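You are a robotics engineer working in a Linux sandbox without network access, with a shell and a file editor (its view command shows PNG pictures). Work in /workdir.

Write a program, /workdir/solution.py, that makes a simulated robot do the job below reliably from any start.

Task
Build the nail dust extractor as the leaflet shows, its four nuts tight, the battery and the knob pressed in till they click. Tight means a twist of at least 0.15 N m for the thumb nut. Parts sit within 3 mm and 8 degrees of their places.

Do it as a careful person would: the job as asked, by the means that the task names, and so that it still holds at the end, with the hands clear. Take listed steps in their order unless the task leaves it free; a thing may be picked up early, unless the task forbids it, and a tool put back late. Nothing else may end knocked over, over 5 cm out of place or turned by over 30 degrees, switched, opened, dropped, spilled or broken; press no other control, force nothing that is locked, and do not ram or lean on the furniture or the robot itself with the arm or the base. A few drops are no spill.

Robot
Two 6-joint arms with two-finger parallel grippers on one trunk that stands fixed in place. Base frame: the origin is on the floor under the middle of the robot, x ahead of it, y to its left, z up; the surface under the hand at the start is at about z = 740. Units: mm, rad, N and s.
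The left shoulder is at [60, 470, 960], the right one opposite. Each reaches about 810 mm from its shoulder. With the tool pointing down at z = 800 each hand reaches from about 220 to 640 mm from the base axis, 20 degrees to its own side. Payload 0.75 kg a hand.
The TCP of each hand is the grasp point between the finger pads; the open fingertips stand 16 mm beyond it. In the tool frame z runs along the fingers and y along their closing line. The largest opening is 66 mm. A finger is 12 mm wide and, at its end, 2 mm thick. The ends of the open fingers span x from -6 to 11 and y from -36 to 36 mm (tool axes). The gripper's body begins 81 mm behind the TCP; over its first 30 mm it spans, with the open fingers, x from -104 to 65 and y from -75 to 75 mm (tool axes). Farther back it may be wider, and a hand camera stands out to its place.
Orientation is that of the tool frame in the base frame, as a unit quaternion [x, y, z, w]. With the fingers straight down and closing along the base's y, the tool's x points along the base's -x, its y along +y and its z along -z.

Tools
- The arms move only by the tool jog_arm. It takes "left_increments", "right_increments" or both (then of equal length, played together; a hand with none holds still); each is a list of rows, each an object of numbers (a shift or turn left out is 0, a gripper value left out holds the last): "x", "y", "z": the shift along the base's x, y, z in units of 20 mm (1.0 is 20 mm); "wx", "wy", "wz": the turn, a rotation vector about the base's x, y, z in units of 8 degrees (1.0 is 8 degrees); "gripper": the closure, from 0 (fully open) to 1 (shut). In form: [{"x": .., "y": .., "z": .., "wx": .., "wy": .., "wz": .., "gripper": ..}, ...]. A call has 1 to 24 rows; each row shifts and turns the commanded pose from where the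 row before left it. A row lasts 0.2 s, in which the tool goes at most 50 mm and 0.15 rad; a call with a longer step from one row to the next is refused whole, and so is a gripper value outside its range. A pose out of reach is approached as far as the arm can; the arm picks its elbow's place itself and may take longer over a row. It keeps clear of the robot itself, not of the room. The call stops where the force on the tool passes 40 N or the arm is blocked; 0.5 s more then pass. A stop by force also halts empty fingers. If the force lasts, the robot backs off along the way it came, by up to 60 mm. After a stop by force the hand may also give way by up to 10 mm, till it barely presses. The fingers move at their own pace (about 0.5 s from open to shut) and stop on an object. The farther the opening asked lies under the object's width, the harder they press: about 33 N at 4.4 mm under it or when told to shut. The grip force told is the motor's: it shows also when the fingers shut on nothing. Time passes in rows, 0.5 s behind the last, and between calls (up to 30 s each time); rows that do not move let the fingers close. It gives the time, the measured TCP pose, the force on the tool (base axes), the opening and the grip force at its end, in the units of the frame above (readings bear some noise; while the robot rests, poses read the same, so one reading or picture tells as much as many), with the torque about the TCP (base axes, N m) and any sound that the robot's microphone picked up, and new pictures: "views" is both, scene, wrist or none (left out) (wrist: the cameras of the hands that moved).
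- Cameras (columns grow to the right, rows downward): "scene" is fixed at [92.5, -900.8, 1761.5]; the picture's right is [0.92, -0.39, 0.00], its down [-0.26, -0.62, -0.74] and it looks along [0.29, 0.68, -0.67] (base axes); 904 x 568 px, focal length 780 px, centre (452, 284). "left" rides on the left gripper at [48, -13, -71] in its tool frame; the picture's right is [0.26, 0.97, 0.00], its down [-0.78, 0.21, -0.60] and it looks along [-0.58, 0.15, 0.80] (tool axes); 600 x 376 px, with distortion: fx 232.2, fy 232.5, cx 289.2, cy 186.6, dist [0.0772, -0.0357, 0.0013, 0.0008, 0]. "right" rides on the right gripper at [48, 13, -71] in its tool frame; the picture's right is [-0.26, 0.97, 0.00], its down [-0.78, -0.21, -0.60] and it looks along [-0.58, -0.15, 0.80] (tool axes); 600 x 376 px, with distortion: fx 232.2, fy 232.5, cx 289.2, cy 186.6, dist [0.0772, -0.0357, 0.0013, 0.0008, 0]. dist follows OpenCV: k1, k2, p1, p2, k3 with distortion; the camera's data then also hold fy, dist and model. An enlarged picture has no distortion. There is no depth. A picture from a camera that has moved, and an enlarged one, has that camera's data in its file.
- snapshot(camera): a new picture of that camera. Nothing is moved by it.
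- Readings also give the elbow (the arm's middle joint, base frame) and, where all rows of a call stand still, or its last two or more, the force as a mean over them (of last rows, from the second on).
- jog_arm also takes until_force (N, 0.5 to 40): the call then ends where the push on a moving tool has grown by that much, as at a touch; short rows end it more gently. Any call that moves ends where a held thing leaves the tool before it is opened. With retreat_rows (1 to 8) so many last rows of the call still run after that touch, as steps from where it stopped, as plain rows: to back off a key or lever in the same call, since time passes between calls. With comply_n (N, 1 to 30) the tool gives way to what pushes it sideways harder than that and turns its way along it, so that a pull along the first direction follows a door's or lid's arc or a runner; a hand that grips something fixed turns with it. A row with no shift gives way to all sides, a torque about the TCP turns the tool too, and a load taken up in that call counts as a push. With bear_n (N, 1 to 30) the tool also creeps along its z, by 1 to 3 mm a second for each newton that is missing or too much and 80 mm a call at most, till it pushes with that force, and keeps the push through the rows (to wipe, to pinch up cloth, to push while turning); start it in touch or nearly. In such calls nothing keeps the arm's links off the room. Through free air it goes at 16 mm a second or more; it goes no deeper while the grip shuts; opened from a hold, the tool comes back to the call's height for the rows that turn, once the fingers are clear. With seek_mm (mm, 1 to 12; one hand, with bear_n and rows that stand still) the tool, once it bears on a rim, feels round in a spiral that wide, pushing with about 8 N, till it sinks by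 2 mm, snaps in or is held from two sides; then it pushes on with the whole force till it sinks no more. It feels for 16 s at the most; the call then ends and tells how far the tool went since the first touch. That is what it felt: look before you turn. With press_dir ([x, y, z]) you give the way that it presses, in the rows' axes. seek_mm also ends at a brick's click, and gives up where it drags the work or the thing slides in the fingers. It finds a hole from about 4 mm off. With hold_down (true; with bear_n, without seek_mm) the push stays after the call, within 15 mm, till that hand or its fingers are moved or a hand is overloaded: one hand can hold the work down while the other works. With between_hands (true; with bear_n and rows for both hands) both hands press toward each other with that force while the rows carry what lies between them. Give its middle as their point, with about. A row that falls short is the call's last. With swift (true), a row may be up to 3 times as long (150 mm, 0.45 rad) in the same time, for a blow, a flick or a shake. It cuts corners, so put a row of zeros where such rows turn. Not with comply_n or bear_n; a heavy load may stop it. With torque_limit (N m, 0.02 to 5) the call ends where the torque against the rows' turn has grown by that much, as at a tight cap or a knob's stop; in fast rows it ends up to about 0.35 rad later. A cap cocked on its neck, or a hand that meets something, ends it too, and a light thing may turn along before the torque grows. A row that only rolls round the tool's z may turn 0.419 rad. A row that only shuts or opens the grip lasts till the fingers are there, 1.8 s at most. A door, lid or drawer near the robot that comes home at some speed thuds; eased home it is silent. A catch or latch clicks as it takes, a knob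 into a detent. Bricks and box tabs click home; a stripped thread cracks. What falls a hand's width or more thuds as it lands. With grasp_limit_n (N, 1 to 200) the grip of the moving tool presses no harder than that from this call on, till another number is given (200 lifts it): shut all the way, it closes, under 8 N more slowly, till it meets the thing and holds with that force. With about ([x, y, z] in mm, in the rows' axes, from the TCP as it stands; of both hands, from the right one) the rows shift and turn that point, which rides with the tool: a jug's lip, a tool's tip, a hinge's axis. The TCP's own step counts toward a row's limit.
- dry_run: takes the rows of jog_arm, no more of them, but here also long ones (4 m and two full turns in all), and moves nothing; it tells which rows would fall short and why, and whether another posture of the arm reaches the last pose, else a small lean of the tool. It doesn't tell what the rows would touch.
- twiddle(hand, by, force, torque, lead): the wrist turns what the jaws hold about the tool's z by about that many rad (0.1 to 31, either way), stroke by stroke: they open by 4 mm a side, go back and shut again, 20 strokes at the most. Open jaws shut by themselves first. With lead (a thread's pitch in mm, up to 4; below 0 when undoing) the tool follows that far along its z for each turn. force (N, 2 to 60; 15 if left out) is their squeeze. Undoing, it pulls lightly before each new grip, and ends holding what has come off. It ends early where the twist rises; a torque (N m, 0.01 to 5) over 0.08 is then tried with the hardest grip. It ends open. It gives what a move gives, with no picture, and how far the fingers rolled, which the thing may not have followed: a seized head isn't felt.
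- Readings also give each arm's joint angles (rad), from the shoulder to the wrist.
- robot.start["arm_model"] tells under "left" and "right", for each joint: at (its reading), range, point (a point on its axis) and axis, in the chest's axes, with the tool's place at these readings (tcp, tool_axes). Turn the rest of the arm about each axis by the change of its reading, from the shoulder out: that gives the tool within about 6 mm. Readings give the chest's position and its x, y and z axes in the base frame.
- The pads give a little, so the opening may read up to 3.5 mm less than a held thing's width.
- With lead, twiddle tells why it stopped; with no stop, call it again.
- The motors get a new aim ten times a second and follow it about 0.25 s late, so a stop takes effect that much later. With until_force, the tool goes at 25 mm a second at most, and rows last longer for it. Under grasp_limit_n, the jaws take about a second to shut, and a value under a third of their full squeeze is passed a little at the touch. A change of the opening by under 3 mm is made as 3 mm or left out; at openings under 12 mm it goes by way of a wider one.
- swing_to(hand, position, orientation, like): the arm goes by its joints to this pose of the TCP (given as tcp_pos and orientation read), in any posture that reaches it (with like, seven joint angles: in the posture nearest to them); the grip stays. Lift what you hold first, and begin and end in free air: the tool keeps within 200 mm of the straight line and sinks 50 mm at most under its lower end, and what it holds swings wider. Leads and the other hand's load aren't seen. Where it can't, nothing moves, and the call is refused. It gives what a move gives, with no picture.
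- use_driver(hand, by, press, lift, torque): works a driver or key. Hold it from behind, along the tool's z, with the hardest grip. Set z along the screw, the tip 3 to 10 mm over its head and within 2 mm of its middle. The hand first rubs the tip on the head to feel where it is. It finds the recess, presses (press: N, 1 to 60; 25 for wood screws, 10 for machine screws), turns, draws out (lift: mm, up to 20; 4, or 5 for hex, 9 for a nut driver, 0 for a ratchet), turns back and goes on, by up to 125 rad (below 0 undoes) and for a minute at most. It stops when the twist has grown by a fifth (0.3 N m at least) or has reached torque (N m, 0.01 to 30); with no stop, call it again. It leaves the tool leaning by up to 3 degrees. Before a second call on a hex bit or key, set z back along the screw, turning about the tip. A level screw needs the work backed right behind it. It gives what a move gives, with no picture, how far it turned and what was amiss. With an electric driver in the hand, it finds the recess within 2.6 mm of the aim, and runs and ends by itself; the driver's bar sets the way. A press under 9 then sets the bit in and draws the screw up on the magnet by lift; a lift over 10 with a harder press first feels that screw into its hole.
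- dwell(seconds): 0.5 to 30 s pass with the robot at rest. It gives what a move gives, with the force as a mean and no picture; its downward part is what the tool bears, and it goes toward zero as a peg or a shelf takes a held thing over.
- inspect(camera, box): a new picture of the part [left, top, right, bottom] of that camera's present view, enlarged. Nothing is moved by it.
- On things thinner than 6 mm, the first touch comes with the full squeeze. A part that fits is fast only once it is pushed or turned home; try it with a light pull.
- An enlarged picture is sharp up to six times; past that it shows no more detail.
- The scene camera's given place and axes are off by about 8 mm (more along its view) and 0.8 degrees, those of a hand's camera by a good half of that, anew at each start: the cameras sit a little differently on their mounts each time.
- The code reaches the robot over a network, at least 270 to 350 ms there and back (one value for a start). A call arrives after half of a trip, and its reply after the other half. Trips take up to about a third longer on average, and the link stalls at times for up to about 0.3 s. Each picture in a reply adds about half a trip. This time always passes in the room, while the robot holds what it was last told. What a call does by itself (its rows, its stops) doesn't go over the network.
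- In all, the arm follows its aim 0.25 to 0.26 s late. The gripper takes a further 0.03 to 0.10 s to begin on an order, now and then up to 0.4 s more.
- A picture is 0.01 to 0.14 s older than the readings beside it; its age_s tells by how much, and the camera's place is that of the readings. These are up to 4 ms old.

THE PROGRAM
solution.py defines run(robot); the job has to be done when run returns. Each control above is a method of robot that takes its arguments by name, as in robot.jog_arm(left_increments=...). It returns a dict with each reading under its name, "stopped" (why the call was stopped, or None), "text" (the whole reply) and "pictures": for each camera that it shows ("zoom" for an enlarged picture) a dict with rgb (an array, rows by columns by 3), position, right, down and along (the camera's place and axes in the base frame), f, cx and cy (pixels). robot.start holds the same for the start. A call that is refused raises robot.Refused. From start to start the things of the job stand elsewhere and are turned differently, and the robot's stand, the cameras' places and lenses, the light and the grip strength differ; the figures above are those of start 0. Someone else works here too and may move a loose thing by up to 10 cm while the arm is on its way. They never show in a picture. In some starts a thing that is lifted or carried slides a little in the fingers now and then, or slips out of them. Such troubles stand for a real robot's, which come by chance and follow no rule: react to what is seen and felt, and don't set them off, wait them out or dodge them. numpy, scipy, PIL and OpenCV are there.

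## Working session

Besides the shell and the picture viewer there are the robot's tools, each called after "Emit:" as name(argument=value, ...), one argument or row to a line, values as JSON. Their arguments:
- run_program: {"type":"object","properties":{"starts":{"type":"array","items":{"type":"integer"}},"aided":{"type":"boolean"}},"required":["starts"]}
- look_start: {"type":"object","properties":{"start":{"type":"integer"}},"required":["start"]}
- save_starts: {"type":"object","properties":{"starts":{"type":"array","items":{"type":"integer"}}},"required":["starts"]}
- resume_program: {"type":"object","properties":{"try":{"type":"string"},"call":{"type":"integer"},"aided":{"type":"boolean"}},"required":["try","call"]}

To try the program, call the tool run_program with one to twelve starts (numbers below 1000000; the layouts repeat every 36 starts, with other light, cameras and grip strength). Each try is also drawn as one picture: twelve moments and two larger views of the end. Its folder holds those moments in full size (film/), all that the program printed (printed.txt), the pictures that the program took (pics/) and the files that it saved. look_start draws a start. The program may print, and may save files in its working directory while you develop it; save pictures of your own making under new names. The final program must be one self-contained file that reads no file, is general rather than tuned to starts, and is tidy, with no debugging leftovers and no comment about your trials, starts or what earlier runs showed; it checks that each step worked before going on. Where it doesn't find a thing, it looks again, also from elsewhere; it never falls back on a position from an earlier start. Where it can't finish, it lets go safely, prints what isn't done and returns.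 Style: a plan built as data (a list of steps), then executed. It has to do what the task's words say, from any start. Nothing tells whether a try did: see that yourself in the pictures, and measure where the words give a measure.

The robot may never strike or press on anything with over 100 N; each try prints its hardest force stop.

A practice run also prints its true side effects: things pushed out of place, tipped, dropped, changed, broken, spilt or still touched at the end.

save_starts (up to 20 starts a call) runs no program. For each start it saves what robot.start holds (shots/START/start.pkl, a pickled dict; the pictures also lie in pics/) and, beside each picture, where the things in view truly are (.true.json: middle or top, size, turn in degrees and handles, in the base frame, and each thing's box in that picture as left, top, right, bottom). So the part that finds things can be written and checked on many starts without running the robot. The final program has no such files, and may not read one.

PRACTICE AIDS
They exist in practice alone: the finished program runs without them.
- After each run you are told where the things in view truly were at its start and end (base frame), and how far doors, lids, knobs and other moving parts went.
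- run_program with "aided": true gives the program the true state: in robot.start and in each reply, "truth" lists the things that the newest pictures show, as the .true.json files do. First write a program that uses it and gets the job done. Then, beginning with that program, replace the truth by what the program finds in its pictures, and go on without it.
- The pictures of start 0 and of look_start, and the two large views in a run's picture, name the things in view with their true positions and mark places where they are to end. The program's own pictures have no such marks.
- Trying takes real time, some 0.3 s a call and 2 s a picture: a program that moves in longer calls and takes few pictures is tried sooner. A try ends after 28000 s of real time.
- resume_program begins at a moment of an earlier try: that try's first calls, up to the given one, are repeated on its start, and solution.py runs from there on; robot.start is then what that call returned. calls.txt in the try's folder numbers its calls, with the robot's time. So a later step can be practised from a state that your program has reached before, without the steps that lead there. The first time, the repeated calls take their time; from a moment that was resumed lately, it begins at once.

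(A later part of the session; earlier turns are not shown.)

View /workdir/out/m1.png

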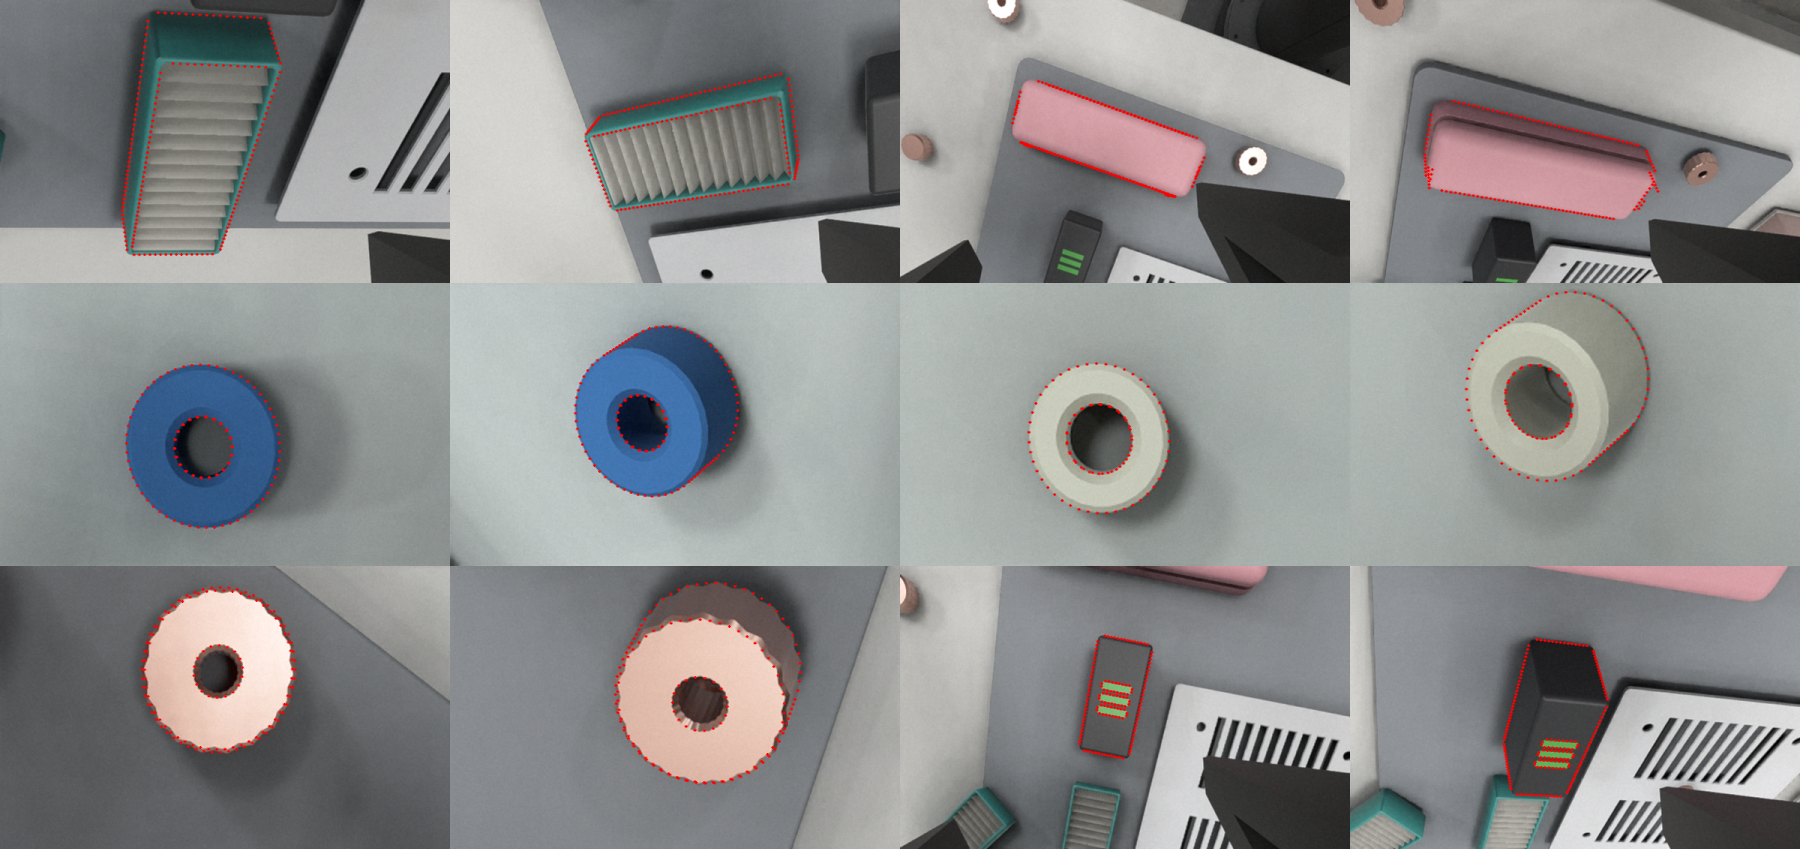

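```bash
cd /workdir && ls -la . src dev && wc -l src/*.py dev/*.py
```

```text
.:
total 52
drwxr-xr-x 10 agent agent 4096 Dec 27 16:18 .
drwxr-xr-x 22 root  root  4096 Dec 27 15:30 ..
drwxr-xr-x  2 agent agent 4096 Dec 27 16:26 dev
drwxr-xr-x  3 agent agent 4096 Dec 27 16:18 old
drwxr-xr-x  3 agent agent 4096 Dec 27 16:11 out
drwxr-xr-x  2 agent agent 4096 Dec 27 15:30 pics
drwxr-xr-x 15 agent agent 4096 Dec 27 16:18 runs
drwxr-xr-x 38 agent agent 4096 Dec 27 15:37 shots
-rw-r--r--  1 agent agent 8086 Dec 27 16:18 solution.py
drwxr-xr-x  2 agent agent 4096 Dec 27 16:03 src
drwxr-xr-x  3 agent agent 4096 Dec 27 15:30 start0

dev:
total 144
drwxr-xr-x  2 agent agent 4096 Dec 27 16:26 .
drwxr-xr-x 10 agent agent 4096 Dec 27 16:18 ..
-rw-r--r--  1 agent agent 2518 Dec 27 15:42 base0.py
-rw-r--r--  1 agent agent  234 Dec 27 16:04 build.py
-rw-r--r--  1 agent agent 1123 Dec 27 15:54 c1.py
-rw-r--r--  1 agent agent 1744 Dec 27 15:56 c2.py
-rw-r--r--  1 agent agent 2258 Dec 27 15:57 c3.py
-rw-r--r--  1 agent agent  946 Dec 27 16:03 c4.py
-rw-r--r--  1 agent agent  311 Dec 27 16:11 cl.py
-rw-r--r--  1 agent agent  712 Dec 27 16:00 f3.py
-rw-r--r--  1 agent agent  790 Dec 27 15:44 fr.py
-rw-r--r--  1 agent agent  567 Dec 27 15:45 fr2.py
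-rw-r--r--  1 agent agent  808 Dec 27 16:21 i1.py
-rw-r--r--  1 agent agent 1591 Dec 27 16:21 i2.py
-rw-r--r--  1 agent agent  646 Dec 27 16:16 k1.py
-rw-r--r--  1 agent agent  563 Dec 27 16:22 l2.py
-rw-r--r--  1 agent agent 1955 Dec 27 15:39 lay.py
-rw-r--r--  1 agent agent 1685 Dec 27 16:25 ld.py
-rw-r--r--  1 agent agent  478 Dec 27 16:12 m1.py
-rw-r--r--  1 agent agent 2153 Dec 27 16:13 m2.py
-rw-r--r--  1 agent agent  867 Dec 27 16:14 m3.py
-rw-r--r--  1 agent agent 2671 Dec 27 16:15 m4.py
-rw-r--r--  1 agent agent 1280 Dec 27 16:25 m5.py
-rw-r--r--  1 agent agent 4188 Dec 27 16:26 m6.py
-rw-r--r--  1 agent agent  592 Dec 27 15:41 mont.py
-rw-r--r--  1 agent agent 2635 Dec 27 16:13 pf.py
-rw-r--r--  1 agent agent 1263 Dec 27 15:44 plot.py
-rw-r--r--  1 agent agent 1016 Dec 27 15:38 rect.py
-rw-r--r--  1 agent agent 1999 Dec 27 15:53 tri.py
-rw-r--r--  1 agent agent  366 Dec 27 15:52 v1.py
-rw-r--r--  1 agent agent 6685 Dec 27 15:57 vis0.py
-rw-r--r--  1 agent agent 6405 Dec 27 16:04 x_close.py
-rw-r--r--  1 agent agent 3029 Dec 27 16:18 x_id.py

src:
total 56
drwxr-xr-x  2 agent agent  4096 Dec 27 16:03 .
drwxr-xr-x 10 agent agent  4096 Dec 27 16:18 ..
-rw-r--r--  1 agent agent  5019 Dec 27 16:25 a_geometry.py
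-rw-r--r--  1 agent agent  9700 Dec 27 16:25 b_arm.py
-rw-r--r--  1 agent agent 14175 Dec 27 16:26 c_vision.py
-rw-r--r--  1 agent agent  4137 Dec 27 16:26 d_parts.py
-rw-r--r--  1 agent agent  3543 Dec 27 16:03 e_calibration.py
  160 src/a_geometry.py
  217 src/b_arm.py
  273 src/c_vision.py
  121 src/d_parts.py
   70 src/e_calibration.py
   49 dev/base0.py
    4 dev/build.py
   20 dev/c1.py
   26 dev/c2.py
   38 dev/c3.py
   15 dev/c4.py
    6 dev/cl.py
   11 dev/f3.py
   15 dev/fr.py
    9 dev/fr2.py
   12 dev/i1.py
   20 dev/i2.py
   13 dev/k1.py
   10 dev/l2.py
   25 dev/lay.py
   31 dev/ld.py
    9 dev/m1.py
   38 dev/m2.py
   20 dev/m3.py
   42 dev/m4.py
   17 dev/m5.py
   57 dev/m6.py
   12 dev/mont.py
   36 dev/pf.py
   22 dev/plot.py
   18 dev/rect.py
   26 dev/tri.py
    8 dev/v1.py
  105 dev/vis0.py
   94 dev/x_close.py
   46 dev/x_id.py
 1695 total
```

```bash
cd /workdir && cat src/a_geometry.py src/b_arm.py
```

```text
import itertools

import cv2
import numpy as np
from scipy.spatial import ConvexHull
from scipy.spatial.transform import Rotation

TABLE = 740.0
UP = np.array([0.0, 0.0, 1.0])


# ---------------------------------------------------------------- geometry

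def spin(vector):
    """Rotation matrix of a rotation vector."""
    return cv2.Rodrigues(np.array(vector, float))[0]


def unspin(matrix):
    """Rotation vector of a rotation matrix."""
    axis = np.array([matrix[2, 1] - matrix[1, 2], matrix[0, 2] - matrix[2, 0], matrix[1, 0] - matrix[0, 1]]) / 2
    sine, cosine = np.linalg.norm(axis), (np.trace(matrix) - 1) / 2
    if cosine < -0.99:
        return Rotation.from_matrix(matrix).as_rotvec()
    return axis * (np.arctan2(sine, cosine) / sine if sine > 1e-9 else 1.0)


def pose(place=(0, 0, 0), axes=None):
    result = np.eye(4)
    result[:3, 3] = place
    if axes is not None:
        result[:3, :3] = axes
    return result


def flat(place, yaw=0.0):
    return pose(place, spin([0, 0, yaw]))


def inverse(a):
    return pose(-a[:3, :3].T @ a[:3, 3], a[:3, :3].T)


def carry(a, points):
    return np.asarray(points) @ a[:3, :3].T + a[:3, 3]


def shifted(a, shift):
    return pose(shift) @ a


def raised(a, height):
    return shifted(a, height * UP)


def nudged(a, twist, pivot):
    """The pose a, turned by twist[3:] about the pivot and shifted by twist[:3]."""
    turn = spin(twist[3:])
    return pose(pivot - turn @ pivot + twist[:3], turn) @ a


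def twist_between(a, b, pivot):
    """The twist about the pivot that takes pose a to pose b."""
    change = b @ inverse(a)
    return np.r_[carry(change, pivot) - pivot, unspin(change[:3, :3])]


def blend(a, b, t):
    turn = unspin(b[:3, :3] @ a[:3, :3].T)
    return pose(a[:3, 3] + t * (b[:3, 3] - a[:3, 3]), spin(t * turn) @ a[:3, :3])


def line_of(a, b, step, turn_step=0.1):
    """Poses along the straight way from a to b, without a."""
    twist = twist_between(a, b, a[:3, 3])
    count = int(max(np.linalg.norm(twist[:3]) / step, np.linalg.norm(twist[3:]) / turn_step)) + 1
    return [blend(a, b, (i + 1) / count) for i in range(count)]


def hand_pose(place, yaw=0.0, lean=0.0):
    """Fingers down, closing across the heading yaw, their tips swung towards that heading by lean."""
    return pose(place, spin([0, 0, yaw]) @ spin([0, -lean, 0]) @ np.diag([-1.0, 1.0, -1.0]))


def yaw_of(a):
    return np.arctan2(a[1, 0], a[0, 0])


def tilt_of(a):
    return np.arccos(np.clip(a[2, 2], -1, 1))


def wrapped(angle):
    return (angle + np.pi) % (2 * np.pi) - np.pi


def unit(vector):
    return np.asarray(vector, float) / (np.linalg.norm(vector) + 1e-12)


def heading(vector):
    return np.arctan2(vector[1], vector[0])


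def spread(shift, turn):
    """Covariance of a twist with these deviations (mm, degrees), one for all axes or one for each."""
    return np.diag(np.r_[np.broadcast_to(shift, 3), np.radians(np.broadcast_to(turn, 3))] ** 2)


def moved_spread(covariance, offset):
    """A twist's covariance, told about a pivot that lies at this offset from its own."""
    lever = np.eye(6)
    lever[:3, 3:] = np.cross(np.eye(3), offset).T
    return lever @ covariance @ lever.T


def grid(middle, half_x, half_y, step):
    x, y = np.meshgrid(np.arange(-half_x, half_x + 0.1, step), np.arange(-half_y, half_y + 0.1, step))
    return np.c_[x.ravel(), y.ravel(), 0 * x.ravel()] + middle


def compass(count):
    """So many level unit vectors, evenly spread."""
    angles = np.arange(count) * 2 * np.pi / count
    return np.c_[np.cos(angles), np.sin(angles), 0 * angles]


class Solid:
    """A convex body."""

    def __init__(self, corners):
        self.corners = np.array(corners, float)
        planes = np.unique(ConvexHull(self.corners).equations.round(5), axis=0)
        self.normals, self.levels = planes[:, :3].T, planes[:, 3]

    def distance(self, points):
        return (points @ self.normals + self.levels).max(-1)

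    def hides(self, points, eye, grown):
        here, there = points @ self.normals + self.levels - grown, eye @ self.normals + self.levels - grown
        crossing = here / np.where(here == there, 1e-9, here - there)
        enter, leave = np.where(here > 0, crossing, 0).max(-1), np.where(there > 0, crossing, 1).min(-1)
        return (enter < leave) & ~((here > 0) & (there > 0)).any(-1)

    def skin(self, step):
        """Points on its surface, about a step apart."""
        points = []
        for a, b, c in self.corners[ConvexHull(self.corners).simplices]:
            count = int(max(np.linalg.norm([b - a, c - a, c - b], axis=1)) / step * 2) + 1
            points += [a + (i * (b - a) + j * (c - a)) / count for i in range(count + 1) for j in range(count + 1 - i)]
        points = np.array(points)
        return np.vstack([self.corners, points[np.unique(np.floor(points / step), axis=0, return_index=True)[1]]])


def box(xs, ys, zs):
    return Solid(list(itertools.product(xs, ys, zs)))


class Trouble(Exception):
    """Something that didn't work."""


# ---------------------------------------------------------------- arms

class Chain:
    """Kinematics of one arm: waist, shoulder, elbow, forearm roll, wrist pitch and wrist roll."""
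    AXES = np.eye(3)[[2, 1, 1, 2, 1, 2]]
    LINKS = np.array([[0, 0, 0], [59.55, 0, 300], [0, 0, 300], [0, 0, 0], [0, 0, 0], [0, 0, 199.7]])

    def __init__(self, model, chest):
        self.shoulder = carry(chest, model["point"][1])
        self.base = chest[:3, :3]

    def forward(self, q, jacobian=False):
        turn, place = self.base, self.shoulder
        axes, points = np.empty((6, 3)), np.empty((6, 3))
        for j in range(6):
            axes[j], points[j] = turn @ self.AXES[j], place
            turn = turn @ spin(self.AXES[j] * q[j])
            place = place + turn @ self.LINKS[j]
        if jacobian:
            return pose(place, turn), np.vstack([np.cross(axes, place - points).T, axes.T])
        return pose(place, turn)

    def wrist(self, tool):
        """The wrist's place, from the shoulder."""
        return (carry(tool, -self.LINKS[5]) - self.shoulder) @ self.base

    def solve(self, tool):
        """The elbow-up joint angles for a pose; None where there are none."""
        wrist = self.wrist(tool)
        upper, fore, stretch = np.linalg.norm([self.LINKS[1], self.LINKS[2], wrist], axis=1)
        cosine = (stretch ** 2 - upper ** 2 - fore ** 2) / (2 * upper * fore)
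        if abs(cosine) > 1:
            return None
        bend, crank = np.arccos(cosine), np.arctan2(*self.LINKS[1, [0, 2]])
        pitch = np.arctan2(np.hypot(*wrist[:2]), wrist[2]) - np.arctan2(fore * np.sin(bend), upper + fore * cosine)
        rest = (self.base @ spin([0, 0, heading(wrist)]) @ spin([0, pitch + bend, 0])).T @ tool[:3, :3]
        return np.array([heading(wrist), pitch - crank, bend + crank,
                         heading(rest[:, 2]), tilt_of(rest), np.arctan2(rest[2, 1], -rest[2, 0])])


def finger_solids(side):
    """The tip and the root of a shut finger, in the tool frame."""
    slices = [(16, -1.5, 8.5, 1.5), (-35, -12.7, 19.7, 20), (-58, -20, 30, 21), (-81, -20, 22, 21)]
    corners = [(x, side * y, z) for z, left, right, thick in slices for x in (left, right) for y in (0, thick)]
    return [Solid(corners[:8]), Solid(corners[4:])]


FINGERS = {side: finger_solids(side) for side in (1, -1)}
FINGER_SKIN = np.vstack([FINGERS[1][0].skin(5), FINGERS[1][1].skin(12)])
BODY_SKIN = np.vstack([solid.skin(14) for solid in (
    box((-30, 30), (-76, 76), (-110, -81)),
    Solid([(x, y, z) for x, z in ((55, -59), (67, -72), (57, -86), (42, -72)) for y in (-24, 24)]),
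    Solid([(x, y, z) for x, z in ((-104, -81), (-118, -112), (-75, -146), (-66, -100)) for y in (-24, 24)]))]
    + [box((-32, 32), (-35, 35), (-225, -130)).corners])
FINGERTIP = np.array([3.5, 0, 16])


def hand_skin(gap):
    finger = FINGER_SKIN + [0, gap / 2, 0]
    return np.vstack([finger, finger * [1, -1, 1], BODY_SKIN])


class Arm:
    """One arm with its hand. All poses that it takes and gives are true ones, as far as it is calibrated."""
    REACH = 597.0
    LOWEST, HIGHEST = np.array([-1.5, -1.0, 0.4, -1.5, 0.3, -2.95]), np.array([1.5, 1.2, 2.8, 1.5, 2.12, 2.95])

    def __init__(self, robot, side):
        start = robot.start
        self.robot, self.side, self.reply = robot, side, start
        self.chain = Chain(start["arm_model"][side], pose(start["chest position"], np.transpose(start["chest axes"])))
        self.lens = start["pictures"][side]
        self.nominal_mount = inverse(self.read_pose()) @ camera_pose(self.lens)
        self.offsets, self.mount, self.slack = np.zeros(6), np.eye(4), 7.0
        self.command, self.aim = self.read_pose(), self.angles
        self.way, self.trim = np.zeros(6), np.zeros(6)

    def reading(self, name):
        return self.reply[self.side + "_" + name]

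    def read_pose(self):
        return pose(self.reading("tcp_pos"), Rotation.from_quat(self.reading("orientation")).as_matrix())

    @property
    def angles(self):
        return self.chain.solve(self.read_pose())

    @property
    def tool(self):
        return self.chain.forward(self.angles + self.offsets)

    @property
    def target(self):
        """The pose that the tool was last sent to."""
        return self.chain.forward(self.aim + self.offsets)

    @property
    def error(self):
        """The twist from where the tool is to where it was sent."""
        tool = self.tool
        return twist_between(tool, self.target, tool[:3, 3])

    @property
    def gap(self):
        return self.reading("finger_gap")

    def posture(self, tool):
        """Motor angles that bring the tool to a pose; None if it is out of reach."""
        q = self.chain.solve(tool)
        if q is None:
            return None
        q = q - self.offsets
        return q if (q > self.LOWEST).all() and (q < self.HIGHEST).all() else None

    def send(self, commands, **options):
        """Plays these commanded poses as rows."""
        rows = []
        for goal in commands:
            for target in line_of(self.command, goal, 48, 0.14):
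                twist = twist_between(self.command, target, self.command[:3, 3])
                values = np.r_[twist[:3] / 20, twist[3:] / np.radians(8)]
                rows.append(dict(zip(("x", "y", "z", "wx", "wy", "wz"), values.tolist())))
                self.command = target
        for first in range(0, len(rows), 24):
            self.jog(rows[first:first + 24], **options)

    def jog(self, rows, **options):
        self.reply = self.robot.jog_arm(**{self.side + "_increments": rows}, **options)
        if self.reply["stopped"]:
            self.command, self.aim = self.read_pose(), self.angles
            raise Stopped(self.reply["stopped"])

    def lead(self, q):
        """By how much each joint has to be led for its sag and for its friction, the way it last went."""
        out = np.hypot(*self.chain.wrist(self.chain.forward(q))[:2])
        sag, friction = np.array([[0, 2.5 - 0.061 * out, -6, 0, 0, 0], [2, 9.7 + 0.0234 * out, 8, 2, 1, 3]])
        return (sag + self.way * friction) / 1000

    def play(self, postures, hold=1):
        commands = []
        for q in postures:
            self.way = np.clip(self.way + (q - self.aim) / 0.0015, -1, 1)
            commands.append(self.chain.forward(q + self.lead(q) + self.trim))
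            self.aim = q
        self.send(commands + commands[-1:] * hold)

    def follow(self, poses, hold=1):
        postures = [self.posture(tool) for tool in poses]
        if any(q is None for q in postures):
            raise Trouble("the way is out of the %s arm's reach" % self.side)
        self.play(postures, hold)

    def slide(self, goal, step=20.0):
        """A straight move."""
        self.follow(line_of(self.target, goal, step))

    def correct(self, gain=0.7):
        """Trims the next moves by the present error. The wrist takes it up, as it has the least friction."""
        joints, axes = [1, 3, 4, 5], [0, 1, 2, 5]
        jacobian = self.chain.forward(self.angles + self.offsets, True)[1]
        self.trim[joints] += gain * np.linalg.solve(jacobian[np.ix_(axes, joints)], self.error[axes])
        self.trim = np.clip(self.trim, -0.04, 0.04)

    def descend(self, goal, tolerance=0.7):
        """Comes down to a pose through free air, more exactly with each stage."""
        height = self.target[2, 3] - goal[2, 3]
        stages = [stage for stage in (13, 8, 4) if stage < height - 3]
        for stage in stages:
            self.slide(raised(goal, stage), 8)
            self.correct(0.85 if stage == stages[0] else 0.6)
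        self.slide(goal, 3)
        for _ in range(5):
            error = self.error
            if np.hypot(*error[:2]) < tolerance and error[2] > -1.2 and abs(error[5]) < tolerance / 75:
                break
            self.correct(0.5)
            self.play([self.aim])

    def anchor(self):
        """Makes the commanded pose known exactly. Free air only."""
        goal = self.chain.forward(self.aim + self.lead(self.aim))
        self.reply = self.robot.swing_to(hand=self.side, position=goal[:3, 3].tolist(),
                                         orientation=Rotation.from_matrix(goal[:3, :3]).as_quat().tolist(),
                                         like=list(self.reading("joint angles")))
        self.command = goal

    def open_to(self, gap, **options):
        self.jog([{"gripper": float(np.clip(1 - gap / 66, 0, 1))}], **options)

    def camera(self, tool):
        return tool @ self.nominal_mount @ self.mount

    def view_of(self, picture):
        q = self.chain.solve(camera_pose(picture) @ inverse(self.nominal_mount))
        tool = self.chain.forward(q + self.offsets)
        view = View(picture, self.camera(tool))
        view.tool, view.angles = tool, q
        view.covers = [(solid, tool @ pose([0, side * self.gap / 2, 0]), self.slack)
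                       for side in (1, -1) for solid in FINGERS[side]]
        return view

    def look(self):
        return self.view_of(self.robot.snapshot(camera=self.side)["pictures"][self.side])

    def zoom(self, points, margin=6):
        """An enlarged picture of the place that these points span."""
        pixels = View(self.lens, self.camera(self.tool)).project(np.asarray(points, float))
        size = np.array(self.lens["rgb"].shape[1::-1])
        low, high = np.clip(pixels.min(0) - margin, 0, size - 30), np.clip(pixels.max(0) + margin, 30, size)
        box_ = [int(value) for value in (*low, *np.maximum(high, low + 30))]
        return self.view_of(self.robot.inspect(camera=self.side, box=box_)["pictures"]["zoom"])


class Stopped(Trouble):
    """A move that the robot cut short."""
```

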